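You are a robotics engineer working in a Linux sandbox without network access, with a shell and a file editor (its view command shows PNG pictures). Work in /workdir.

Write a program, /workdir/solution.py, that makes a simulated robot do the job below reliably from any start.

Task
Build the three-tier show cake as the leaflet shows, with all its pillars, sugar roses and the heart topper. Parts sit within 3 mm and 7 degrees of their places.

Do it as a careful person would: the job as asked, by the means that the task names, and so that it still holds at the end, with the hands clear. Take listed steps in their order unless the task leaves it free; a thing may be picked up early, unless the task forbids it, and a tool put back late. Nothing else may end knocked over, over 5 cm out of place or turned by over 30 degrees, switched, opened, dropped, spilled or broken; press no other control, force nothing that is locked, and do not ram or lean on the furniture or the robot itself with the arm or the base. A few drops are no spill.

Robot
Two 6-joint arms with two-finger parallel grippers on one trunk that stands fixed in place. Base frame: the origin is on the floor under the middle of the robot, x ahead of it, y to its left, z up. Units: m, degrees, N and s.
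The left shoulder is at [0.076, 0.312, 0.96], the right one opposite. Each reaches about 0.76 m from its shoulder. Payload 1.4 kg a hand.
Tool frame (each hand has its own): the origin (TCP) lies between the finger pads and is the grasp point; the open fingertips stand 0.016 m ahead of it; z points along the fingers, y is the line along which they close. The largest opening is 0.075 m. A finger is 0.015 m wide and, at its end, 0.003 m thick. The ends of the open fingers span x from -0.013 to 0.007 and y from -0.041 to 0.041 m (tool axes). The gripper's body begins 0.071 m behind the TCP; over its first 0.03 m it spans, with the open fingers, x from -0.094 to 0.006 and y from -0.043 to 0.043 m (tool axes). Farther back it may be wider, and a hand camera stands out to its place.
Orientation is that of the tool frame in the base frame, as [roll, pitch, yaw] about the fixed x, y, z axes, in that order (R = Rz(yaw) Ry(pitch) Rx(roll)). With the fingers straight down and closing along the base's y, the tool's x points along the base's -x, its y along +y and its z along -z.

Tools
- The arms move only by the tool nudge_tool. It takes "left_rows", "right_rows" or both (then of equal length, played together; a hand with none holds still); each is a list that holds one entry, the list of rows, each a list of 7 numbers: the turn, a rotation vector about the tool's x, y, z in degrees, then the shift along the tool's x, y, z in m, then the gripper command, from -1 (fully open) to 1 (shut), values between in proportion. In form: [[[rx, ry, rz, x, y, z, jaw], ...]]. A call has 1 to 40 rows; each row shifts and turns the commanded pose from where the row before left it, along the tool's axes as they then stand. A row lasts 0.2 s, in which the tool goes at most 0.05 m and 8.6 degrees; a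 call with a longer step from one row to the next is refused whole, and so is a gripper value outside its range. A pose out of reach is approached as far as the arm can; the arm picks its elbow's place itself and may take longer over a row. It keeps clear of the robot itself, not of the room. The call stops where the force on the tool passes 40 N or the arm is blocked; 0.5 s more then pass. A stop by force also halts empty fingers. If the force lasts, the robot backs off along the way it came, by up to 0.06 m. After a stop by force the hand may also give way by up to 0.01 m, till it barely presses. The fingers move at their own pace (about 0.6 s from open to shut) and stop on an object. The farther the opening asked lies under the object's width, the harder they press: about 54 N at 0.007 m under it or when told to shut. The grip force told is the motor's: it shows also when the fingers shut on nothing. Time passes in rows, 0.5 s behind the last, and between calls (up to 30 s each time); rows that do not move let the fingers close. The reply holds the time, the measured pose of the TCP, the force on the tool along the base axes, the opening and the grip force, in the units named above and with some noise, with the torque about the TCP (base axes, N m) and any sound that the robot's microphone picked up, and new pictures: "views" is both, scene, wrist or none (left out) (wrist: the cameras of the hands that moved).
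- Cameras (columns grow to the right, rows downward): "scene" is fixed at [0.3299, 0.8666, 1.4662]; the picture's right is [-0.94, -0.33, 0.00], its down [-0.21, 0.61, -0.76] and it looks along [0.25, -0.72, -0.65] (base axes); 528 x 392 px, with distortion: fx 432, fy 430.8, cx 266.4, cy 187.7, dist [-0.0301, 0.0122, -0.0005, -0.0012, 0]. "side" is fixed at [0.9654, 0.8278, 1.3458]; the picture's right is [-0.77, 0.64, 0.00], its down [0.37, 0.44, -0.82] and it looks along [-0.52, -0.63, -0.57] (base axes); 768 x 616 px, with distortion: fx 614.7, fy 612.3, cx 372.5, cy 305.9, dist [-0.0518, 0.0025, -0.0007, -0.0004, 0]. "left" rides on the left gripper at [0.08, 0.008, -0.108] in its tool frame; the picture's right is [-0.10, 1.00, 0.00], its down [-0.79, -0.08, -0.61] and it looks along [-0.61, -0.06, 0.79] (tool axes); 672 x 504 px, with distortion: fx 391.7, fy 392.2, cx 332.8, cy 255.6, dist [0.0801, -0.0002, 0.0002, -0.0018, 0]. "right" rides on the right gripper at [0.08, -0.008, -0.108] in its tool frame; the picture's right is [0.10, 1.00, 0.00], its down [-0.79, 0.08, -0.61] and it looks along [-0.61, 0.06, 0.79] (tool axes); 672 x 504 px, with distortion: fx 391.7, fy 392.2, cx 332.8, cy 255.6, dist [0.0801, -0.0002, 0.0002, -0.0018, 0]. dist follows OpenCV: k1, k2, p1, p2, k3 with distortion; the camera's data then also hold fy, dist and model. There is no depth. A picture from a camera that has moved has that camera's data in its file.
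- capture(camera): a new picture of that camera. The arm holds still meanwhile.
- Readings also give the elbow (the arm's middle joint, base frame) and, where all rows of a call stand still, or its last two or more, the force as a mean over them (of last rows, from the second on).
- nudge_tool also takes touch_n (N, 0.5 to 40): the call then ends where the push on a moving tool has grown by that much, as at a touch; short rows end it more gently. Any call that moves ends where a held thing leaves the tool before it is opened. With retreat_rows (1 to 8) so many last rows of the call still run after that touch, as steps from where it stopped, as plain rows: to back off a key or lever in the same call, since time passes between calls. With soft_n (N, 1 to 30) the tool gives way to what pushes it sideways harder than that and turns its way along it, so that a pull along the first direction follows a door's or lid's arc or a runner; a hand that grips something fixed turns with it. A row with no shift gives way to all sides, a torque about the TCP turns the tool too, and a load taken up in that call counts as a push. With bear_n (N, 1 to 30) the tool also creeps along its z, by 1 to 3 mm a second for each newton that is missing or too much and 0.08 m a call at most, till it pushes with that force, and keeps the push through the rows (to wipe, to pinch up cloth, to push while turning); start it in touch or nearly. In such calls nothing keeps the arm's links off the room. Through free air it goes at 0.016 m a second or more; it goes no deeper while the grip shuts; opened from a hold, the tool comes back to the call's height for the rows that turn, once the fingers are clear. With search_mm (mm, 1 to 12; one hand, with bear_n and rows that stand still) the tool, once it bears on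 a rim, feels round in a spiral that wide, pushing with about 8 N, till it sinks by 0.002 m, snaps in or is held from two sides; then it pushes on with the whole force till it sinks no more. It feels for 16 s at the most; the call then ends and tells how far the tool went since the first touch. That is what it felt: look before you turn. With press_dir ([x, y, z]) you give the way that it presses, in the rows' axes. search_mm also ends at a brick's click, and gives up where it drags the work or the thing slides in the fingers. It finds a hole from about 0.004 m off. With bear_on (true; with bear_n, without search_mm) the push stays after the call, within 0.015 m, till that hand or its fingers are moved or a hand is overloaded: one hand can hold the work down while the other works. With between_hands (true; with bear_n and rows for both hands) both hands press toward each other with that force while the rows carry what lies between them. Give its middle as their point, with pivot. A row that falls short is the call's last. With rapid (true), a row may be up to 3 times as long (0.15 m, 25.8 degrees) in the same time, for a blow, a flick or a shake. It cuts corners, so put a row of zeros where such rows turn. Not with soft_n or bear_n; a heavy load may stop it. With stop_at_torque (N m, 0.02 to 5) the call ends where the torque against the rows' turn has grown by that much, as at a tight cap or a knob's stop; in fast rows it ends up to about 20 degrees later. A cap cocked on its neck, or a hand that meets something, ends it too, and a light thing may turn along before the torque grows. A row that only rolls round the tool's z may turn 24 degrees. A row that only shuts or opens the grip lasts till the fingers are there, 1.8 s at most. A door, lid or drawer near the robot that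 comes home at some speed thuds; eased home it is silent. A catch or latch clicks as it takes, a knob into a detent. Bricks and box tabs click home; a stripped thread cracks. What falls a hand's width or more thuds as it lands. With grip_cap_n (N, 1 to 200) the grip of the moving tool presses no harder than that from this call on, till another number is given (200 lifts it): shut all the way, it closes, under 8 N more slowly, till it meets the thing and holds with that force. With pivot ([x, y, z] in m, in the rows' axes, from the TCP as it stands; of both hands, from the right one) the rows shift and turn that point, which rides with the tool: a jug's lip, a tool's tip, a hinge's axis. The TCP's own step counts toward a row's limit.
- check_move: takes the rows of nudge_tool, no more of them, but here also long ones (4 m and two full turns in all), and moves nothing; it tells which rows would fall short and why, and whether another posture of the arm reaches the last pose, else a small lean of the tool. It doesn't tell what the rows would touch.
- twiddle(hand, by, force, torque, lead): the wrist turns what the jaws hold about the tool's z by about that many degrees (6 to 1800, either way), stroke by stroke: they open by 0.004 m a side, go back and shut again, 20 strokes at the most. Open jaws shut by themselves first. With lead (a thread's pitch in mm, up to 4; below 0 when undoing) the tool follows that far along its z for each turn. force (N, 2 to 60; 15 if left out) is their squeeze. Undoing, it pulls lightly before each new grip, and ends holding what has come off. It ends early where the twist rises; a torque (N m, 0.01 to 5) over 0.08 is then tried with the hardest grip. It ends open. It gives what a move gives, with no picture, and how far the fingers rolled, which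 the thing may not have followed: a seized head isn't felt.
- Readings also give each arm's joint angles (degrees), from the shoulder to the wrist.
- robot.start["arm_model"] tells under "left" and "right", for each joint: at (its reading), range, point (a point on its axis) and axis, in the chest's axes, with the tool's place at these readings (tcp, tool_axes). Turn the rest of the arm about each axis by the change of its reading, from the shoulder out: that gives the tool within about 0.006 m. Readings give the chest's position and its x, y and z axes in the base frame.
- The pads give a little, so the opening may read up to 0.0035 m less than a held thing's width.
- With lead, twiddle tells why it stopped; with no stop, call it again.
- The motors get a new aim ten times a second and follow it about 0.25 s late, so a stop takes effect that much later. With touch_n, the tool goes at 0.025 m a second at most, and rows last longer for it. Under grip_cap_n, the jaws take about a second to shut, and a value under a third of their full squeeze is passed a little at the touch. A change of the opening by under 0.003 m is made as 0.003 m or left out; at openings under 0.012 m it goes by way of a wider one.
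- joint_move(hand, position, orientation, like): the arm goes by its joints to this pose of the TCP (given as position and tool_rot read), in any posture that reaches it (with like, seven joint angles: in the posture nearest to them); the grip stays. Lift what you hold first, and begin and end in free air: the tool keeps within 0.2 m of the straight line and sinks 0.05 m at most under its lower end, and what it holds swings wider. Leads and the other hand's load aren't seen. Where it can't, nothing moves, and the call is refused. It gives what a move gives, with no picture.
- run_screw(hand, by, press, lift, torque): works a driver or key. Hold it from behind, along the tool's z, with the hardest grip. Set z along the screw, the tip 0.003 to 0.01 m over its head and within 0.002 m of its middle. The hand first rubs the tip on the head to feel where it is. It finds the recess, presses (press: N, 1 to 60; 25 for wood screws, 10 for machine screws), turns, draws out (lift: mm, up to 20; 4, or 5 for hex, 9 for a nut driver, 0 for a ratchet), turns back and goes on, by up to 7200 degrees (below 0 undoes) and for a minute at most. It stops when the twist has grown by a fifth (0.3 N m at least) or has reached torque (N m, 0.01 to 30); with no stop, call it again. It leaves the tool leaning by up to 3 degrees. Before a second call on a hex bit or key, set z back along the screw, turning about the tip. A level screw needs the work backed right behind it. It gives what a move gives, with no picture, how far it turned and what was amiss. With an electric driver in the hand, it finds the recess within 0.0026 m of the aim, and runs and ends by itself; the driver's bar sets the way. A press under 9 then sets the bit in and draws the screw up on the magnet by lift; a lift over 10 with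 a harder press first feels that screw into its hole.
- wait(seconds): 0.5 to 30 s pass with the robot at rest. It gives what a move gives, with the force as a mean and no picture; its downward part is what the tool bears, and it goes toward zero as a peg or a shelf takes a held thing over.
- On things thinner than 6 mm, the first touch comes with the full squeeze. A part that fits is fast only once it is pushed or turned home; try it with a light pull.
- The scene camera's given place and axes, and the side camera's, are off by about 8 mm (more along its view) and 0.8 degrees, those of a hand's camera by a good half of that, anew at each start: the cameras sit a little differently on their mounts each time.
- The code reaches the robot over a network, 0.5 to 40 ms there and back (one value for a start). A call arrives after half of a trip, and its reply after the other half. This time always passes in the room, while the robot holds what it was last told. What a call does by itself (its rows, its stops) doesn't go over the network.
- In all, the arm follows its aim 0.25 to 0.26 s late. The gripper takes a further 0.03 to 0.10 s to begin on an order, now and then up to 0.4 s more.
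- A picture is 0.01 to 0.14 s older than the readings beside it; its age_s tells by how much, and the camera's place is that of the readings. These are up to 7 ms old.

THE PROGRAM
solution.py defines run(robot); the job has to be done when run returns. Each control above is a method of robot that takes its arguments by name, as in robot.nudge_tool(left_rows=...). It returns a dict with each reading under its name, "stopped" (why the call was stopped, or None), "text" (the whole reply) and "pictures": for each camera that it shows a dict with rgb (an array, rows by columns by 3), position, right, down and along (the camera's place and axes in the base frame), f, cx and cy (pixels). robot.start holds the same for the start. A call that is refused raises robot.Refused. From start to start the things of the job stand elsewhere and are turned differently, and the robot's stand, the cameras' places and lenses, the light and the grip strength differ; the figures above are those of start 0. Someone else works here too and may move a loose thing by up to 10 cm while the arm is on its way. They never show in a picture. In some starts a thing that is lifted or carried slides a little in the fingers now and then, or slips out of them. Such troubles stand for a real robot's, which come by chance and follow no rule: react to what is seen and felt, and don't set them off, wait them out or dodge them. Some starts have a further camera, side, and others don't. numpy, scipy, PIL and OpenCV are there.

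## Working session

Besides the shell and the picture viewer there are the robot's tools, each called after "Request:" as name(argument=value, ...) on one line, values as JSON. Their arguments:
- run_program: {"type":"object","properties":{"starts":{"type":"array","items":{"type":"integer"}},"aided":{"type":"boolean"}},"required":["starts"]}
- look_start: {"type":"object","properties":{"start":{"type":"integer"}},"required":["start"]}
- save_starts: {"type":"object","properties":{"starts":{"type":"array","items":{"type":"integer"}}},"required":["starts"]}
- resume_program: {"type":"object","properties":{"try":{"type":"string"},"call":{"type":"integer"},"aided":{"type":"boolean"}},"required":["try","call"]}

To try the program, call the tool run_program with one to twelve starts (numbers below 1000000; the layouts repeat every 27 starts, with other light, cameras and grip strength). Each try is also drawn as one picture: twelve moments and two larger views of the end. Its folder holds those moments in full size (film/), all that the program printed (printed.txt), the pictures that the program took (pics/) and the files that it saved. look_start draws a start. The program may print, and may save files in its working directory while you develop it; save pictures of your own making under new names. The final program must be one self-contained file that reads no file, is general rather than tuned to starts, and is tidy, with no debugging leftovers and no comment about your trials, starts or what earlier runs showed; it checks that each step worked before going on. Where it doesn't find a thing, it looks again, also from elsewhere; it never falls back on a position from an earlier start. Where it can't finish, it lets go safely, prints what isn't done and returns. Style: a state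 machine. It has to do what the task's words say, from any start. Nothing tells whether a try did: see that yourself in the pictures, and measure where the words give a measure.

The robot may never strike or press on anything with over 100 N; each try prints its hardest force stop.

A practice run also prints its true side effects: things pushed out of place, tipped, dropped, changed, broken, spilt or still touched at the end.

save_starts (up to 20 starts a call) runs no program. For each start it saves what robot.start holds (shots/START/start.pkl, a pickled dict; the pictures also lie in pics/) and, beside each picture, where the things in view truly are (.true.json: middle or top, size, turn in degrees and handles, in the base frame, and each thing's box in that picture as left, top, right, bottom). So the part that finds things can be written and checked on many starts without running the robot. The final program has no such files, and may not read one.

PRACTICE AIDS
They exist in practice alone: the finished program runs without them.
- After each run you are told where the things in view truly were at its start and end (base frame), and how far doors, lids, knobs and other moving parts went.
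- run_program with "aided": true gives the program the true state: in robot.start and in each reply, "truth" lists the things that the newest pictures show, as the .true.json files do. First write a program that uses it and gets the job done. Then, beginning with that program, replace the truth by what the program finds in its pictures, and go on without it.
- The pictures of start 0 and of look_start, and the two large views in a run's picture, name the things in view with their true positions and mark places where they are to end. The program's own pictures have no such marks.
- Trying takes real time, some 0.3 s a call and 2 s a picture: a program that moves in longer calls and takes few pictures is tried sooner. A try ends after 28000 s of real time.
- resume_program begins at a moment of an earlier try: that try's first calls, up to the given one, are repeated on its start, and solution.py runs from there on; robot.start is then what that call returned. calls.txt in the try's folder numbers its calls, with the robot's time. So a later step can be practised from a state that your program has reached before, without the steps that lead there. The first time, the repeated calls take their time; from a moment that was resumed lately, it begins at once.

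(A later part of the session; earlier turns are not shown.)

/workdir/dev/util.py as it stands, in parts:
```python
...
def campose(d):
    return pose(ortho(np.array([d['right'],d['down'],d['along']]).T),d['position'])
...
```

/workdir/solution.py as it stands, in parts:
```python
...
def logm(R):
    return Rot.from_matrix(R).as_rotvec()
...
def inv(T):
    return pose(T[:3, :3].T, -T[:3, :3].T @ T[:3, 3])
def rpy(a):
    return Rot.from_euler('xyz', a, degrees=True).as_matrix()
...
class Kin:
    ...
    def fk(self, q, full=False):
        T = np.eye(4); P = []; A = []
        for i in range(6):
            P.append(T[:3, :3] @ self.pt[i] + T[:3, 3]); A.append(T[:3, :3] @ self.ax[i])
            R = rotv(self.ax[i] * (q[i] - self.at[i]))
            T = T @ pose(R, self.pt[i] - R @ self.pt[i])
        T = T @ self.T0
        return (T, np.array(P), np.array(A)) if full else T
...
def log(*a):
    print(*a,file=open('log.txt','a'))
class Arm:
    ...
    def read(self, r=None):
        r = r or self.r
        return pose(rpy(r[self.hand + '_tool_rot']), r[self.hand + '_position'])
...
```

View /workdir/tmp/a.png

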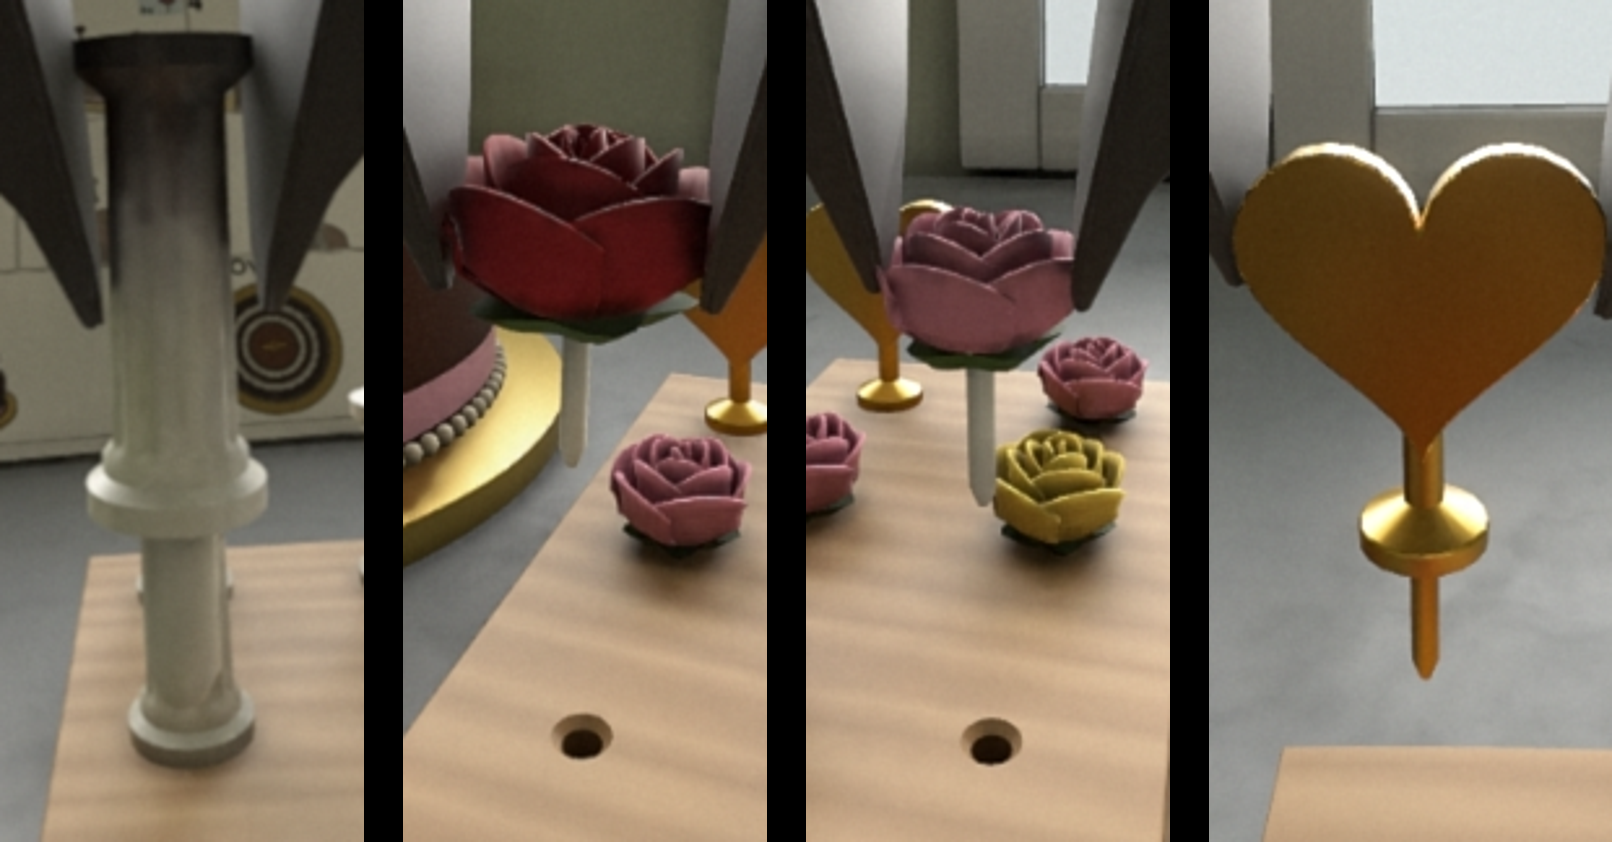

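View /workdir/tmp/b.png

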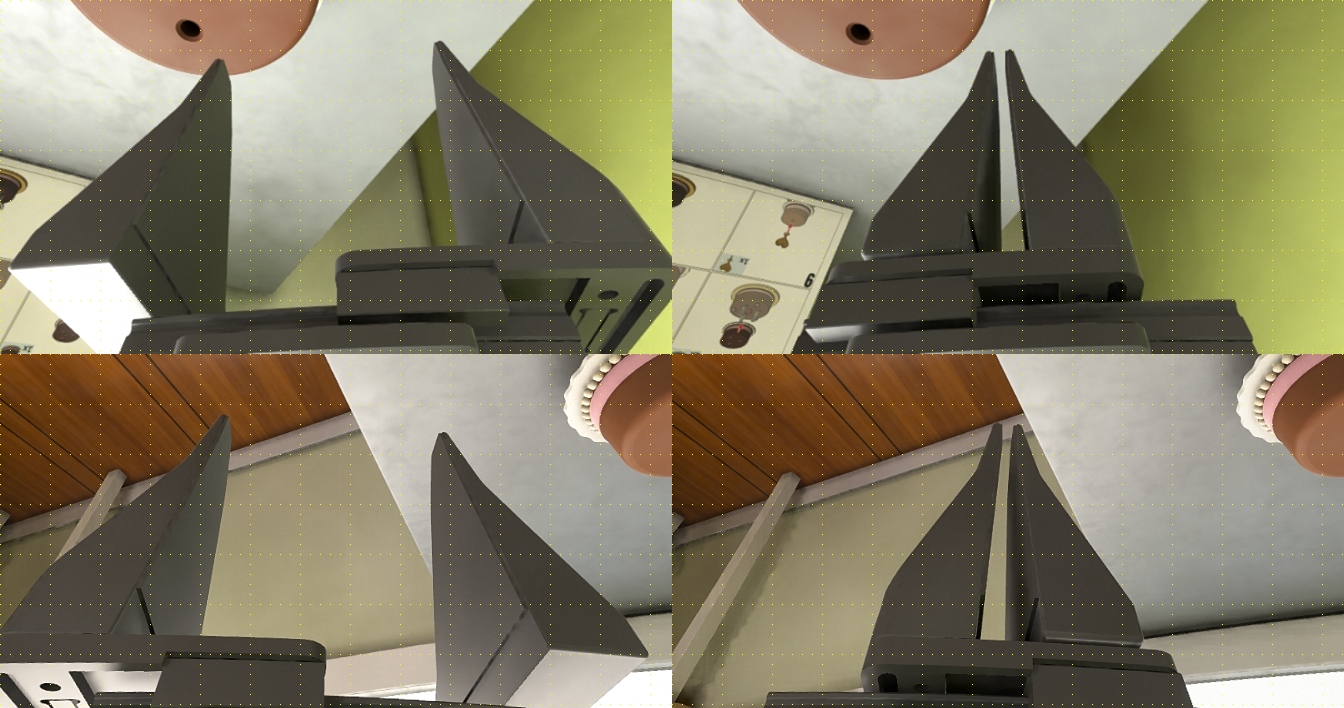

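```bash
cd /workdir; mkdir -p src
cat > src/10_geometry.py <<'EOF'
import itertools

import cv2
import numpy as np
from scipy.spatial import ConvexHull
from scipy.spatial.transform import Rotation

MM = 0.001
DEG = np.pi / 180
UP = np.array([0.0, 0.0, 1.0])


# ---------------------------------------------------------------- geometry

def turn(vector):
    return cv2.Rodrigues(np.asarray(vector, float).reshape(3, 1))[0]


def turn_vector(rotation):
    return Rotation.from_matrix(rotation).as_rotvec()


def about_z(degrees):
    return turn(UP * degrees * DEG)


def frame(rotation=np.eye(3), position=(0.0, 0.0, 0.0)):
    pose = np.eye(4)
    pose[:3, :3], pose[:3, 3] = rotation, position
    return pose


def offset(x=0.0, y=0.0, z=0.0):
    return frame(position=(x, y, z))


def moved(pose, shift):
    return frame(pose[:3, :3], pose[:3, 3] + shift)


def inverse(pose):
    return frame(pose[:3, :3].T, -pose[:3, :3].T @ pose[:3, 3])


def apply(pose, points):
    return np.asarray(points) @ pose[:3, :3].T + pose[:3, 3]


def orthonormal(matrix):
    u, _, vt = np.linalg.svd(np.asarray(matrix, float))
    return u @ vt


def unit(vectors):
    return vectors / np.maximum(np.linalg.norm(vectors, axis=-1, keepdims=True), 1e-12)


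def adjoint(pose):
    """Takes a twist (shift, turn) in a frame's own axes to one about the base's origin."""
    rotation = pose[:3, :3]
    return np.block([[rotation, np.cross(pose[:3, 3], rotation.T).T], [np.zeros((3, 3)), rotation]])


def yaw_of(pose):
    return np.arctan2(pose[1, 0] - pose[0, 1], pose[0, 0] + pose[1, 1]) / DEG


def lean_of(pose):
    return np.arccos(np.clip(pose[2, 2], -1, 1)) / DEG


def wrap(degrees, period=360.0):
    return (degrees + period / 2) % period - period / 2


def ring_of(radius, angles):
    return [(radius * np.cos(a * DEG), radius * np.sin(a * DEG)) for a in angles]


def tool_rotation(heading, tilt, roll=0.0):
    """Fingers that lean by `tilt` from straight down toward `heading`, rolled about themselves."""
    return about_z(heading) @ turn([0, -tilt * DEG, 0]) @ np.diag([-1.0, 1.0, -1.0]) @ about_z(roll)


def blend(first, last, share):
    vector = turn_vector(first[:3, :3].T @ last[:3, :3])
    return frame(first[:3, :3] @ turn(vector * share), first[:3, 3] + share * (last[:3, 3] - first[:3, 3]))


def apart(first, last):
    """Distance (m) and angle (degrees) between two poses."""
    return (np.linalg.norm(last[:3, 3] - first[:3, 3]),
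            np.linalg.norm(turn_vector(first[:3, :3].T @ last[:3, :3])) / DEG)


class Chain:
    """Kinematics of one arm, as its motors read."""
    JOINTS = [0, 1, 3, 4, 5, 6]

    def __init__(self, start, side):
        model = start['arm_model'][side]
        chest = frame(orthonormal(np.array(start['chest axes']).T), start['chest position'])
        self.rest = np.radians(model['at'])[self.JOINTS]
        self.low, self.high = np.radians(model['range'])[self.JOINTS].T
        self.points = apply(chest, np.array(model['point'])[self.JOINTS])
        self.axes = unit(np.array(model['axis'])[self.JOINTS] @ chest[:3, :3].T)
        self.tool = chest @ frame(orthonormal(np.array(model['tool_axes']).T), model['tcp'])

    def forward(self, angles):
        """The tool's pose, and a point and the direction of each joint's axis."""
        rotation, shift = np.eye(3), np.zeros(3)
        points, axes = np.empty((6, 3)), np.empty((6, 3))
        for i in range(6):
            points[i], axes[i] = rotation @ self.points[i] + shift, rotation @ self.axes[i]
            rotation = rotation @ turn(self.axes[i] * (angles[i] - self.rest[i]))
            shift = points[i] - rotation @ self.points[i]
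        return frame(rotation, shift) @ self.tool, points, axes

    def solve(self, goal, seed, rounds=40):
        """Joint angles that put the tool at `goal`, or None."""
        angles = np.array(seed, float)
        for _ in range(rounds):
            tool, points, axes = self.forward(angles)
            error = np.r_[goal[:3, 3] - tool[:3, 3], 0.3 * turn_vector(goal[:3, :3] @ tool[:3, :3].T)]
            if error @ error < 1e-9:
                return angles
            slope = np.vstack([np.cross(axes, tool[:3, 3] - points).T, 0.3 * axes.T])
            step = np.linalg.solve(slope.T @ slope + (1e-6 + 0.02 * error @ error) * np.eye(6), slope.T @ error)
            angles = np.clip(angles + step * min(1, 0.5 / np.abs(step).max()), self.low, self.high)
        return None
EOF
cat > src/20_shapes.py <<'EOF'


# ---------------------------------------------------------------- shapes

class Edges:
    """Points on the edges that a camera can see of a shape, with the material on either side."""
    FIELDS = ('points', 'along', 'outward', 'inner', 'outer', 'blur', 'label')

    def __init__(self, points, along, outward, inner, outer, blur, label):
        count = len(points)
        self.points, self.along, self.outward = points, along, outward
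        self.inner, self.outer, self.blur, self.label = (
            np.broadcast_to(value, count) for value in (inner, outer, blur, label))

    def __getitem__(self, keep):
        return Edges(*(getattr(self, name)[keep] for name in self.FIELDS))

    def placed(self, pose):
        rotation = pose[:3, :3]
        return Edges(apply(pose, self.points), self.along @ rotation.T, self.outward @ rotation.T,
                     self.inner, self.outer, self.blur, self.label)

    @staticmethod
    def join(pieces):
        pieces = [Edges(*[np.zeros((0, 3))] * 3, '', '', 1.0, '')] + pieces
        return Edges(*(np.concatenate([getattr(piece, name) for piece in pieces]) for name in Edges.FIELDS))


class Lathe:
    """A surface of revolution about a vertical axis.

    The profile lists (radius, height, material of the band that follows) in mm, with the solid to
    its left. `blur` tells how far the real outline strays from it, in mm.
    """

    def __init__(self, label, profile, centre=(0.0, 0.0), blur=0.0, creases=()):
        self.label, self.blur, self.creases = label, blur * MM, creases
        self.centre = np.array([*centre, 0.0])
        self.profile = np.array([row[:2] for row in profile]) * MM
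        self.materials = [row[2] for row in profile[:-1]]
        self.slopes = unit(np.diff(self.profile, axis=0))
        self.normals = self.slopes[:, ::-1] * [1, -1]

    def edges(self, eye, spacing):
        eye = eye - self.centre
        pieces = [self.rim(i, eye, spacing) for i in range(1, len(self.materials))]
        pieces += [self.limbs(i, eye, spacing) for i in range(len(self.materials))]
        return [piece for piece in pieces if piece is not None]

    def rim(self, i, eye, spacing):
        """The parts of a corner of the profile that show as an outline or a change of colour."""
        (radius, height), below, above = self.profile[i], self.materials[i - 1], self.materials[i]
        count = int(np.clip(2 * np.pi * radius / spacing, 14, 150))
        angle = np.arange(count) * 2 * np.pi / count
        radial = np.c_[np.cos(angle), np.sin(angle), np.zeros(count)]
        view = np.c_[radial @ eye - radius, np.full(count, eye[2] - height)]
        first, second = view @ self.normals[i - 1] > 0, view @ self.normals[i] > 0
        convex = self.slopes[i] @ self.normals[i - 1] < 0
        outline = (first != second) & convex
        border = first & second & (below != above or i in self.creases)
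        inner, outer = np.where(first, below, above), np.where(border, above, '')
        keep = (outline | border) & (inner != '') & ~(border & (outer == ''))
        if not keep.any():
            return None
        out = np.where(outline[:, None], self.normals[i - 1] + self.normals[i], self.slopes[i - 1] + self.slopes[i])
        away = np.where(first[:, None], self.slopes[i - 1], -self.slopes[i])
        out = unit(np.where(outline[:, None], unit(out) * 0.01 + away, out))
        return Edges(self.centre + radius * radial + height * UP, np.cross(UP, radial),
                     out[:, :1] * radial + out[:, 1:] * UP, inner, outer, self.blur, f'{self.label} {i}')[keep]

    def limbs(self, i, eye, spacing):
        """The two straight outlines of one band."""
        (radius, height), normal = self.profile[i], self.normals[i]
        length = np.linalg.norm(self.profile[i + 1] - self.profile[i])
        count = int(length / spacing + 0.3)
        if normal[0] < 0.3 or not count or not self.materials[i]:
            return None
        cosine = (radius - (eye[2] - height) * normal[1] / normal[0]) / max(np.hypot(*eye[:2]), 1e-6)
        if abs(cosine) > 0.95:
            return None
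        angle = np.arctan2(eye[1], eye[0]) + np.repeat([-1, 1], count) * np.arccos(cosine)
        radial = np.c_[np.cos(angle), np.sin(angle), np.zeros(2 * count)]
        spots = self.profile[i] + np.tile((np.arange(count) + 0.5) / count, 2)[:, None] * length * self.slopes[i]
        return Edges(self.centre + spots[:, :1] * radial + spots[:, 1:] * UP,
                     self.slopes[i, 0] * radial + self.slopes[i, 1] * UP, normal[0] * radial + normal[1] * UP,
                     self.materials[i], '', self.blur, f'{self.label} side {i}')


def spaced(corners, spacing):
    """Evenly spaced points along a line through the corners, and its direction at each."""
    steps = np.diff(corners, axis=0)
    marks = np.r_[0, np.cumsum(np.linalg.norm(steps, axis=1))]
    count = max(2, int(marks[-1] / spacing))
    spots = (np.arange(count) + 0.5) / count * marks[-1]
    index = np.searchsorted(marks, spots) - 1
    along = unit(steps)[index]
    return corners[index] + along * (spots - marks[index])[:, None], along


class Wire:
    """An outline given by its corners (mm) and the direction that leads off the solid."""

    def __init__(self, label, corners, outward, material):
        self.label, self.corners, self.material = label, np.array(corners) * MM, material
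        self.outward = np.array(outward, float)

    def edges(self, eye, spacing):
        points, along = spaced(self.corners, spacing)
        return [Edges(points, along, np.broadcast_to(self.outward, points.shape), self.material, '', 0.0, self.label)]


class Slab:
    """A flat outline (mm, counter-clockwise) in the xy plane of `pose`, drawn out along its z."""

    def __init__(self, label, outline, thickness, material, pose=np.eye(4), blur=0.0):
        self.label, self.material, self.pose, self.blur = label, material, pose, blur * MM
        self.corners = np.c_[np.array(outline + outline[:1]) * MM, np.zeros(len(outline) + 1)]
        self.thickness = thickness * MM

    def edges(self, eye, spacing):
        eye = apply(inverse(self.pose), eye)
        points, along = spaced(self.corners, spacing)
        outward = np.cross(along, UP)
        wall = ((eye - points) * outward).sum(1) > 0
        pieces = []
        for height, sign in ((0.0, -1), (self.thickness, 1)):
            face = (eye[2] - height) * sign > 0
            away = np.where(wall[:, None], sign * UP, outward)
            piece = Edges(points + height * UP, along, away, self.material, '', self.blur, f'{self.label} {sign}')
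            pieces.append(piece[wall != face].placed(self.pose))
        return pieces


class Hull:
    """A convex solid (corners in mm) that hides what lies behind it and that the arms keep clear of."""

    def __init__(self, corners):
        hull = ConvexHull(np.array(corners) * MM)
        self.corners = hull.points[hull.vertices]
        self.planes = np.unique(hull.equations.round(6), axis=0)

    @staticmethod
    def drum(radius, low, high, centre=(0.0, 0.0)):
        sides = ring_of(radius, np.arange(0, 360, 15 if radius > 20 else 45))
        return Hull([(x + centre[0] / MM, y + centre[1] / MM, z) for x, y in sides for z in (low, high)])

    @staticmethod
    def box(*spans):
        return Hull(list(itertools.product(*spans)))

    def distance(self, points):
        return (points @ self.planes[:, :3].T + self.planes[:, 3]).max(-1)

    def hides(self, eye, points, grow):
        """Whether the solid, grown by `grow`, lies between the eye and each point."""
        height = self.planes[:, :3] @ eye + self.planes[:, 3] - grow
        rate = (points - eye) @ self.planes[:, :3].T
        crossing = -height / np.where(np.abs(rate) < 1e-12, 1e-12, rate)
        enter = np.where(rate < 0, crossing, 0).max(1)
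        return enter < np.minimum(np.where(rate >= 0, crossing, 1).min(1), 1)


class Shape:
    def __init__(self, surfaces, hulls):
        self.surfaces, self.hulls = surfaces, hulls

    def edges(self, eye, spacing):
        edges = Edges.join([piece for surface in self.surfaces for piece in surface.edges(eye, spacing)])
        hidden = np.zeros(len(edges.points), bool)
        for hull in self.hulls:
            hidden |= hull.hides(eye, edges.points + 4 * MM * unit(eye - edges.points), -0.8 * MM)
        return edges[~hidden]
EOF
cat > src/30_picture.py <<'EOF'


# ---------------------------------------------------------------- pictures

def smooth_step(value, low, high):
    return np.clip((value - low) / (high - low), 0, 1)


def lookup(image, pixels):
    """Interpolated values of an image at an array of (column, row) pairs."""
    flat = np.asarray(pixels, np.float32).reshape(-1, 2)
    padded = np.zeros((-(-max(len(flat), 1) // 1024) * 1024, 2), np.float32)
    padded[:len(flat)] = flat
    values = cv2.remap(image, padded.reshape(-1, 1024, 2), None, cv2.INTER_LINEAR, borderMode=cv2.BORDER_REPLICATE)
    return values.reshape(len(padded), -1)[:len(flat)].reshape(pixels.shape[:-1] + image.shape[2:])


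class Picture:
    """One camera picture: its lens, and its colours as brightness, redness and yellowness."""

    def __init__(self, data):
        self.rgb = np.asarray(data['rgb'])
        self.read_pose = frame(orthonormal(np.array([data['right'], data['down'], data['along']]).T), data['position'])
        self.focal = np.array([data['f'], data.get('fy', data['f'])])
        self.middle = np.array([data['cx'], data['cy']])
        self.lens = np.array(data.get('dist', np.zeros(5)), float)
        self.size = np.array(self.rgb.shape[1::-1])
        rgb = cv2.GaussianBlur(self.rgb.astype(np.float32), (0, 0), 0.7)
        rgb *= self.white_balance(rgb)
        red, green, blue = np.moveaxis(np.log(rgb + 8), 2, 0)
        self.bright, self.red, self.yellow = (red + green + blue) / 3, red - green, green - blue
        root = np.sqrt(rgb + 8)
        self.tone = np.dstack([root.mean(2), 1.5 * (root[..., 0] - root[..., 1]), root[..., 1] - root[..., 2]])
        self.maps = {}

    @staticmethod
    def white_balance(rgb):
        """Gains that make the picture's commonest nearly grey colour neutral."""
        pixels = rgb[::4, ::4].reshape(-1, 3)
        tints = -np.diff(np.log(pixels[(pixels.min(1) > 40) & (pixels.max(1) < 245)]), axis=1)
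        tint = np.zeros(2)
        for reach in (0.15, 0.1, 0.07):
            near = np.abs(tints - tint).max(1) < reach
            if near.sum() > 200:
                tint = np.median(tints[near], axis=0)
        return np.exp([-tint[0], 0, tint[1]]).astype(np.float32)

    def project(self, local):
        """Pixels of points given in the camera's axes."""
        depth = np.maximum(local[..., 2], 0.01)
        x, y = np.clip(local[..., 0] / depth, -2, 2), np.clip(local[..., 1] / depth, -2, 2)
        k1, k2, p1, p2, k3 = self.lens
        r2 = x * x + y * y
        gain = 1 + r2 * (k1 + r2 * (k2 + r2 * k3))
        bent = np.stack([x * gain + 2 * p1 * x * y + p2 * (r2 + 2 * x * x),
                         y * gain + 2 * p2 * x * y + p1 * (r2 + 2 * y * y)], -1)
        return bent * self.focal + self.middle

    def rays(self, pixels):
        """Directions of pixels in the camera's axes."""
        matrix = np.array([[self.focal[0], 0, self.middle[0]], [0, self.focal[1], self.middle[1]], [0, 0, 1]])
        flat = cv2.undistortPoints(np.array(pixels, float).reshape(-1, 1, 2), matrix, self.lens)[:, 0]
        return unit(np.c_[flat, np.ones(len(flat))])

    def holds(self, pixels, margin=4):
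        return ((pixels > margin) & (pixels < self.size - 1 - margin)).all(-1)

    def likeness(self, material):
        """How much each pixel looks like a material, from 0 to 1."""
        if material not in self.maps:
            self.maps[material] = self.classify(material).astype(np.float32)
        return self.maps[material]

    def classify(self, material):
        bright, red, yellow = self.bright, self.red, self.yellow
        if material == 'cake':
            return (smooth_step(red, 0.06, 0.22) * smooth_step(yellow, -0.12, -0.02) * smooth_step(red, 1.1, 0.8)
                    * smooth_step(red - 0.55 * yellow, 0.03, 0.17))
        if material == 'pink':
            return smooth_step(red, 0.12, 0.28) * smooth_step(yellow, 0.1, -0.03) * smooth_step(red, 1.1, 0.8)
        if material == 'red':
            return smooth_step(red, 0.6, 1.0) * smooth_step(yellow, 0.35, 0.1)
        if material == 'yellow':
            return smooth_step(yellow, 0.45, 0.8) * smooth_step(red - 0.2 * yellow, 0.2, 0.05)
        if material == 'gold':
            return smooth_step(yellow, 0.2, 0.9) * smooth_step(red, -0.06, 0.04)
        if material == 'wood':
            return (smooth_step(red, 0.06, 0.16) * smooth_step(yellow - red, -0.05, 0.05)
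                    * smooth_step(yellow, 1.0, 0.7) * smooth_step(red, 0.6, 0.45))
        if material == 'dark':
            return smooth_step(cv2.medianBlur(np.uint8(bright * 40), 25) / 40 - bright, 0.05, 0.8)
        grey = smooth_step(np.hypot(red, 0.6 * (yellow - 0.03)), 0.22, 0.1)
        if material == 'white':
            return grey * (0.5 + 0.5 * smooth_step(bright - cv2.blur(bright, (61, 61)), -0.1, 0.4))
        return grey * (0.5 + 0.5 * smooth_step(bright, 5.0, 3.8))
EOF
cat > src/40_belief.py <<'EOF'


# ---------------------------------------------------------------- what is where

def spread(shift=(0, 0, 0), angle=(0, 0, 0)):
    """Standard deviations of a pose, from mm and degrees."""
    return np.r_[np.broadcast_to(shift, 3) * MM, np.broadcast_to(angle, 3) * DEG]


class Belief:
    """One Gaussian over the errors of all frames: joints, camera mounts and things."""

    def __init__(self):
        self.frames, self.covariance = [], np.zeros((0, 0))

    def add(self, owner, deviations):
        size = len(self.covariance)
        self.covariance = np.pad(self.covariance, (0, len(deviations)))
        slot = np.arange(size, size + len(deviations))
        self.covariance[slot, slot] = np.square(deviations)
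        self.frames.append(owner)
        return slot

    def loosen(self, slot, deviations):
        self.covariance[slot, slot] += np.square(deviations)

    def forget(self, slot, deviations):
        self.covariance[slot, :] = self.covariance[:, slot] = 0
        self.loosen(slot, deviations)

    def correct(self, change):
        for owner in self.frames:
            owner.correct(change)

    def snapshot(self):
        return self.covariance.copy(), [owner.value.copy() for owner in self.frames]

    def restore(self, snapshot):
        self.covariance = snapshot[0].copy()
        for owner, value in zip(self.frames, snapshot[1]):
            owner.value = value.copy()

    def root(self):
        """A matrix that takes unit normal noise to errors."""
        values, vectors = np.linalg.eigh(self.covariance)
        keep = values > 1e-14
        return vectors[:, keep] * np.sqrt(values[keep])


class Body:
    """A frame that rides on another one (or on the base), with the shape that it carries."""

    def __init__(self, belief, name, parent, local, deviations, shape=None):
        self.belief, self.name, self.parent, self.shape = belief, name, parent, shape
        self.value = np.array(local)
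        self.slot = belief.add(self, deviations)

    @property
    def pose(self):
        return self.parent.pose @ self.value if self.parent else self.value

    def attach(self, parent, local, deviations):
        self.parent, self.value = parent, np.array(local)
        self.belief.forget(self.slot, deviations)

    def loosen(self, deviations):
        self.belief.loosen(self.slot, deviations)

    def correct(self, change):
        twist = change[self.slot]
        if twist.any():
            self.value = self.value @ frame(turn(twist[3:]), twist[:3])

    def slope(self):
        """The twist of this frame for each error of the belief."""
        slope = self.parent.slope() if self.parent else np.zeros((6, len(self.belief.covariance)))
        slope[:, self.slot] += adjoint(self.pose)
        return slope
EOF
cat > src/50_sight.py <<'EOF'


# ---------------------------------------------------------------- fitting shapes to pictures

class Sight:
    """A picture together with the frame of its camera; fits the belief to the edges in it."""
    EDGE_NOISE = 1.6
    CANDIDATES = 5

    def __init__(self, picture, camera, bodies):
        self.picture, self.camera, self.bodies, self.belief = picture, camera, bodies, camera.belief
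        self.random = np.random.default_rng(0)

    def pixels(self, points):
        return self.picture.project(apply(inverse(self.camera.pose), points))

    def hidden(self, points, skip=(), only=None):
        eye, hidden = self.camera.pose[:3, 3], np.zeros(len(points), bool)
        for body in only or self.bodies:
            if body.shape and body not in skip:
                local = inverse(body.pose)
                for hull in body.shape.hulls:
                    hidden |= hull.hides(apply(local, eye), apply(local, points + 4 * MM * unit(eye - points)),
                                         getattr(body, 'halo', 0.0))
        return hidden

    def edges(self, body, spacing=7.0, whole=False):
        """The body's edges in the base frame, about `spacing` pixels apart."""
        pose, eye = body.pose, self.camera.pose[:3, 3]
        step = spacing * max(np.linalg.norm(pose[:3, 3] - eye), 0.1) / self.picture.focal[0]
        edges = body.shape.edges(apply(inverse(pose), eye), step).placed(pose)
        if whole:
            return edges
        ahead = (edges.points - eye) @ self.camera.pose[:3, 2] > 0.03
        edges = edges[ahead & self.picture.holds(self.pixels(edges.points))]
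        return edges[~self.hidden(edges.points, skip=[body])]

    def linearise(self, bodies):
        """Edge points with their pixels, their normals in the picture and how errors shift them."""
        pieces = [self.edges(body) for body in bodies]
        owner = np.repeat(np.arange(len(bodies)), [len(piece.points) for piece in pieces])
        edges = Edges.join(pieces)
        pixels = self.pixels(edges.points)
        flow = np.stack([(self.pixels(edges.points + 1e-5 * axis) - pixels) / 1e-5 for axis in np.eye(3)], -1)
        tangent = unit(np.einsum('nij,nj->ni', flow, edges.along))
        normal = tangent[:, ::-1] * [1, -1]
        normal *= np.where(np.einsum('ni,nij,nj->n', normal, flow, edges.outward) < 0, -1, 1)[:, None]
        pull = np.einsum('ni,nij->nj', normal, flow)
        twist = np.c_[pull, np.cross(edges.points, pull)]
        slope, own = np.zeros((len(owner), len(self.belief.covariance))), self.camera.slope()
        for i, body in enumerate(bodies):
            slope[owner == i] = twist[owner == i] @ (body.slope() - own)
        return edges, owner, pixels, normal, slope, edges.blur * np.linalg.norm(pull, axis=1)

    def candidates(self, edges, pixels, normal, reach):
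        """The best few edges of the picture along each normal: their offsets and merits."""
        offsets = np.arange(-reach - 3, reach + 4)
        line = pixels[:, None] + offsets[:, None] * normal[:, None]
        side = 2 * normal[:, None, ::-1] * [1, -1]
        tones = [lookup(self.picture.tone, line + k * side) for k in (-1, 0, 1)]
        tone = sum(tones) / 3
        across = np.linalg.norm(tone[:, 4:-2] - tone[:, 2:-4], axis=2)
        lengthwise = np.linalg.norm(tones[2] - tones[0], axis=2)[:, 3:-3]
        strength = np.maximum(across - 0.35 * lengthwise, 0)
        merit = strength ** 2 / (strength ** 2 + 0.45 ** 2)
        fall = np.zeros_like(merit)
        for names, sign in ((edges.inner, 1), (edges.outer, -1)):
            for material in set(names) - {''}:
                rows = (names == material) & (edges.inner != edges.outer)
                like = lookup(self.picture.likeness(material), line[rows])
                fall[rows] += sign * (like[:, :-6] + like[:, 1:-5] - like[:, 5:-1] - like[:, 6:]) / 2
        merit *= np.interp(fall, [-0.3, 0.0, 0.4], [0.05, 0.35, 1.0])
        before, here, after = across[:, :-2], across[:, 1:-1], across[:, 2:]
        peak = (here > before) & (here >= after) & self.picture.holds(line[:, 4:-4], 2)
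        exact = offsets[4:-4] + 0.5 * (before - after) / np.minimum(before - 2 * here + after, -1e-6)
        merit = np.where(peak, merit[:, 1:-1], 0)
        best = np.argsort(-merit * np.exp(-0.3 * (offsets[4:-4] / reach) ** 2), axis=1)[:, :self.CANDIDATES]
        return np.take_along_axis(np.where(peak, exact, 0), best, 1), np.take_along_axis(merit, best, 1)

    def match(self, slope, offsets, merits, blur, centre, starts, width):
        """Errors (in units of the prior) that bring the most edge points onto candidates."""
        guesses, noise = np.array(starts), self.EDGE_NOISE ** 2 + 4 * blur ** 2
        for sigma in np.r_[np.geomspace(width, 0.9, 7), [0.9] * 3]:
            window = sigma ** 2 + blur ** 2
            miss = offsets - (guesses @ slope.T)[..., None]
            likely = merits * np.exp(-0.5 * miss ** 2 / window[:, None])
            total = likely.sum(2)
            weight = total / (total + 0.06) / (noise + sigma ** 2 - 0.81)
            aim = (likely * offsets).sum(2) / np.maximum(total, 1e-12)
            weighted = weight[:, None] * slope.T
            guesses = np.linalg.solve(weighted @ slope + np.eye(len(centre)),
                                      weighted @ aim[..., None] + centre[:, None])[..., 0]
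        worth = 0.4 * np.log(total + 0.06).sum(1) - 0.5 * ((guesses - centre) ** 2).sum(1)
        best = np.argmax(worth)
        return guesses[best], weight[best], total[best]

    def fit(self, bodies, settled=False):
        """Corrects the belief; tells for each body how many edge points show and which share of them fits."""
        root = self.belief.root()
        state = np.zeros(root.shape[1])
        for attempt in range(4):
            edges, owner, pixels, normal, slope, blur = self.linearise(bodies)
            if len(owner) < 8:
                return {body: (0, 0.0) for body in bodies}
            slope = slope @ root
            doubt = np.percentile(np.linalg.norm(slope, axis=1), 80)
            doubt = min(doubt, (4.0 if settled else 10.0, 3.0, 1.5, 1.0)[attempt])
            offsets, merits = self.candidates(edges, pixels, normal, int(3 * doubt + 4))
            _, sizes, axes = np.linalg.svd(slope, full_matrices=False)
            axes = axes[sizes > 0.02]
            starts = self.random.normal(size=(1 if attempt > 1 else 24, len(axes)))
            starts *= np.minimum(1, doubt * np.sqrt(len(owner) / 3) / sizes[:len(axes)])
            starts[0] = 0
            step, weight, total = self.match(slope @ axes.T, offsets, merits, blur, -axes @ state, starts,
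                                             max(1.2, doubt * 0.5))
            step = step @ axes
            self.belief.correct(root @ step)
            state += step
        self.belief.covariance = root @ np.linalg.solve((slope.T * weight) @ slope + np.eye(len(state)), root.T)
        self.surprise = np.linalg.norm(state)
        self.labels, self.owner, self.agrees = edges.label, owner, total > 0.08
        return {body: ((owner == i).sum(), self.agrees[owner == i].mean() if (owner == i).any() else 0.0)
                for i, body in enumerate(bodies)}

    def colour_score(self, bodies, blockers):
        """A function that tells how well the bodies' colours fit after each of many rigid motions."""
        edges = Edges.join([self.edges(body, 10.0, whole=True) for body in bodies])
        eye = self.camera.pose[:3, 3]
        across = unit(np.cross(edges.along, edges.points - eye))
        across *= np.where((across * edges.outward).sum(1) < 0, -1, 1)[:, None]
        inner = np.where(edges.outer == 'dark', 'dark', edges.inner)
        across[edges.outer == 'dark'] *= -1
        columns, rows = np.meshgrid(*(np.arange(0, size + 8, 8) for size in self.picture.size))
        far = apply(self.camera.pose, 0.25 * self.picture.rays(np.c_[columns.ravel(), rows.ravel()]))
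        free = np.float32(~self.hidden(far, only=blockers) if blockers else np.ones(len(far))).reshape(rows.shape)
        maps = {name: cv2.GaussianBlur(self.picture.likeness(name), (0, 0), 2.0) for name in set(inner)}
        to_camera = inverse(self.camera.pose)

        def score(motions):
            motions = to_camera @ motions
            total = np.zeros(len(motions))
            for name, like in maps.items():
                points, step = edges.points[inner == name], across[inner == name]
                for depth in (2.5 * MM, 6 * MM):
                    inside, outside = (
                        self.picture.project((points + k * step) @ motions[:, :3, :3].transpose(0, 2, 1)
                                             + motions[:, None, :3, 3]) for k in (-min(depth, 4 * MM), depth))
                    seen = self.picture.holds(inside) * self.picture.holds(outside)
                    seen = seen * lookup(free, inside / 8) * lookup(free, outside / 8)
                    total += (seen * (lookup(like, inside) - lookup(like, outside))).sum(1)
            return total / max(2 * len(inner), 1)
        return score
EOF
cat > dev/build.sh <<'EOF'
#!/bin/bash
# build.sh [extra files]: concatenates src into solution.py
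cd /workdir; cat src/*.py "$@" > solution.py
EOF
chmod +x dev/build.sh
python3 - <<'EOF'
import sys; sys.path.insert(0,'dev')
from util import *
for s in [0,3]:
  L=pickle.load(open(f'runs/006_start{s}/log.pkl','rb')); st=pickle.load(open(f'runs/006_start{s}/start.pkl','rb'))
  K={h:Kin(st,h) for h in ['left','right']}
  for h in K:
    X=[];Y=[]
    for a,b in zip(L,L[1:]):
        if 'taken' in b['r'] and b['hand']==h:
            r=a['r']; M=pose(rpy(r[h+'_tool_rot']),r[h+'_position']); C=inv(M)@campose(b['r']['pictures'][h])
            X.append(np.r_[C[:3,3]*1e3,np.degrees(logm(C[:3,:3]))])
            F=K[h].fk(np.radians(r[h+'_joint angles'])[J]); Y.append(np.r_[(F[:3,3]-M[:3,3])*1e3,np.degrees(logm(F[:3,:3]@M[:3,:3].T))])
    print(s,h,'cam',np.mean(X,0).round(2),np.std(X,0).round(2),'fk',np.mean(Y,0).round(2),np.std(Y,0).round(2))
EOF
```

```text
0 left cam [  80.2     7.76 -108.1   -28.4   -31.48   91.76] [0.27 0.44 0.18 0.09 0.06 0.04] fk [-0.03 -0.02 -0.09  0.01  0.01  0.01] [0.2  0.25 0.23 0.04 0.06 0.04]
0 right cam [  79.18   -7.47 -107.48  -30.51  -27.85   81.09] [0.24 0.48 0.24 0.08 0.06 0.05] fk [ 0.12 -0.04 -0.1  -0.01 -0.01 -0.02] [0.22 0.33 0.32 0.05 0.05 0.06]
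3 left cam [  79.58    8.28 -107.9   -28.48  -31.37   91.72] [0.35 0.32 0.19 0.04 0.05 0.03] fk [-0.14  0.44  0.1   0.02 -0.    0.02] [0.22 0.32 0.22 0.05 0.05 0.05]
3 right cam [  79.78   -8.51 -107.97  -30.59  -27.71   81.05] [0.58 0.39 0.28 0.03 0.04 0.03] fk [ 0.01  0.37  0.07  0.02 -0.01  0.02] [0.26 0.28 0.29 0.05 0.04 0.05]
```

```bash
cd /workdir && ls -la . dev src runs && wc -l src/*.py dev/*.py
```

```text
.:
total 48
drwxr-xr-x  9 agent agent 4096 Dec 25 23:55 .
drwxr-xr-x 22 root  root  4096 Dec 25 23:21 ..
drwxr-xr-x  2 agent agent 4096 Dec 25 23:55 dev
drwxr-xr-x  2 agent agent 4096 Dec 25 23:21 pics
drwxr-xr-x 12 agent agent 4096 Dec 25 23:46 runs
drwxr-xr-x 42 agent agent 4096 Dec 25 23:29 shots
-rw-r--r--  1 agent agent 7216 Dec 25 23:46 solution.py
drwxr-xr-x  2 agent agent 4096 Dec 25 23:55 src
drwxr-xr-x  3 agent agent 4096 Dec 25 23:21 start0
drwxr-xr-x  2 agent agent 4096 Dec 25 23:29 tmp

dev:
total 56
drwxr-xr-x 2 agent agent 4096 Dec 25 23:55 .
drwxr-xr-x 9 agent agent 4096 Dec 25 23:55 ..
-rw-r--r-- 1 agent agent 3208 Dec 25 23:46 arm0.py
-rwxr-xr-x 1 agent agent  117 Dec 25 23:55 build.sh
-rwxr-xr-x 1 agent agent  670 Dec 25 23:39 crop.py
-rw-r--r-- 1 agent agent 1040 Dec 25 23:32 e1.py
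-rw-r--r-- 1 agent agent 1166 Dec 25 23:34 e2.py
-rw-r--r-- 1 agent agent 1708 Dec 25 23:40 e3.py
-rw-r--r-- 1 agent agent 1578 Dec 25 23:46 e4.py
-rw-r--r-- 1 agent agent 2430 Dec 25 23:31 kin.py
-rwxr-xr-x 1 agent agent  842 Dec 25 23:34 mont.py
-rw-r--r-- 1 agent agent 1419 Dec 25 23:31 t1.py
-rw-r--r-- 1 agent agent  864 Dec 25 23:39 t2.py
-rw-r--r-- 1 agent agent 1404 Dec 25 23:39 util.py

runs:
total 48
drwxr-xr-x 12 agent agent 4096 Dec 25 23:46 .
drwxr-xr-x  9 agent agent 4096 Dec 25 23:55 ..
drwxr-xr-x  3 agent agent 4096 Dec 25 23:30 003_start1
drwxr-xr-x  4 agent agent 4096 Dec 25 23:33 004_start0
drwxr-xr-x  4 agent agent 4096 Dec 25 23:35 005_start0
drwxr-xr-x  4 agent agent 4096 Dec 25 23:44 006_start0
drwxr-xr-x  4 agent agent 4096 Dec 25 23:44 006_start1
drwxr-xr-x  4 agent agent 4096 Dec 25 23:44 006_start2
drwxr-xr-x  4 agent agent 4096 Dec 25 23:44 006_start3
drwxr-xr-x  4 agent agent 4096 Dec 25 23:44 006_start4
drwxr-xr-x  4 agent agent 4096 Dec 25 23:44 006_start5
drwxr-xr-x  4 agent agent 4096 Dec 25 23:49 007_start0

src:
total 52
drwxr-xr-x 2 agent agent 4096 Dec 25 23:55 .
drwxr-xr-x 9 agent agent 4096 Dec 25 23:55 ..
-rw-r--r-- 1 agent agent 4386 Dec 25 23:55 10_geometry.py
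-rw-r--r-- 1 agent agent 8380 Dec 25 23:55 20_shapes.py
-rw-r--r-- 1 agent agent 4880 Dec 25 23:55 30_picture.py
-rw-r--r-- 1 agent agent 2773 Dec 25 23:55 40_belief.py
-rw-r--r-- 1 agent agent 9095 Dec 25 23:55 50_sight.py
  130 src/10_geometry.py
  172 src/20_shapes.py
   95 src/30_picture.py
   78 src/40_belief.py
  152 src/50_sight.py
   66 dev/arm0.py
   13 dev/crop.py
   20 dev/e1.py
   26 dev/e2.py
   30 dev/e3.py
   34 dev/e4.py
   57 dev/kin.py
   19 dev/mont.py
   21 dev/t1.py
   16 dev/t2.py
   27 dev/util.py
  956 total
```

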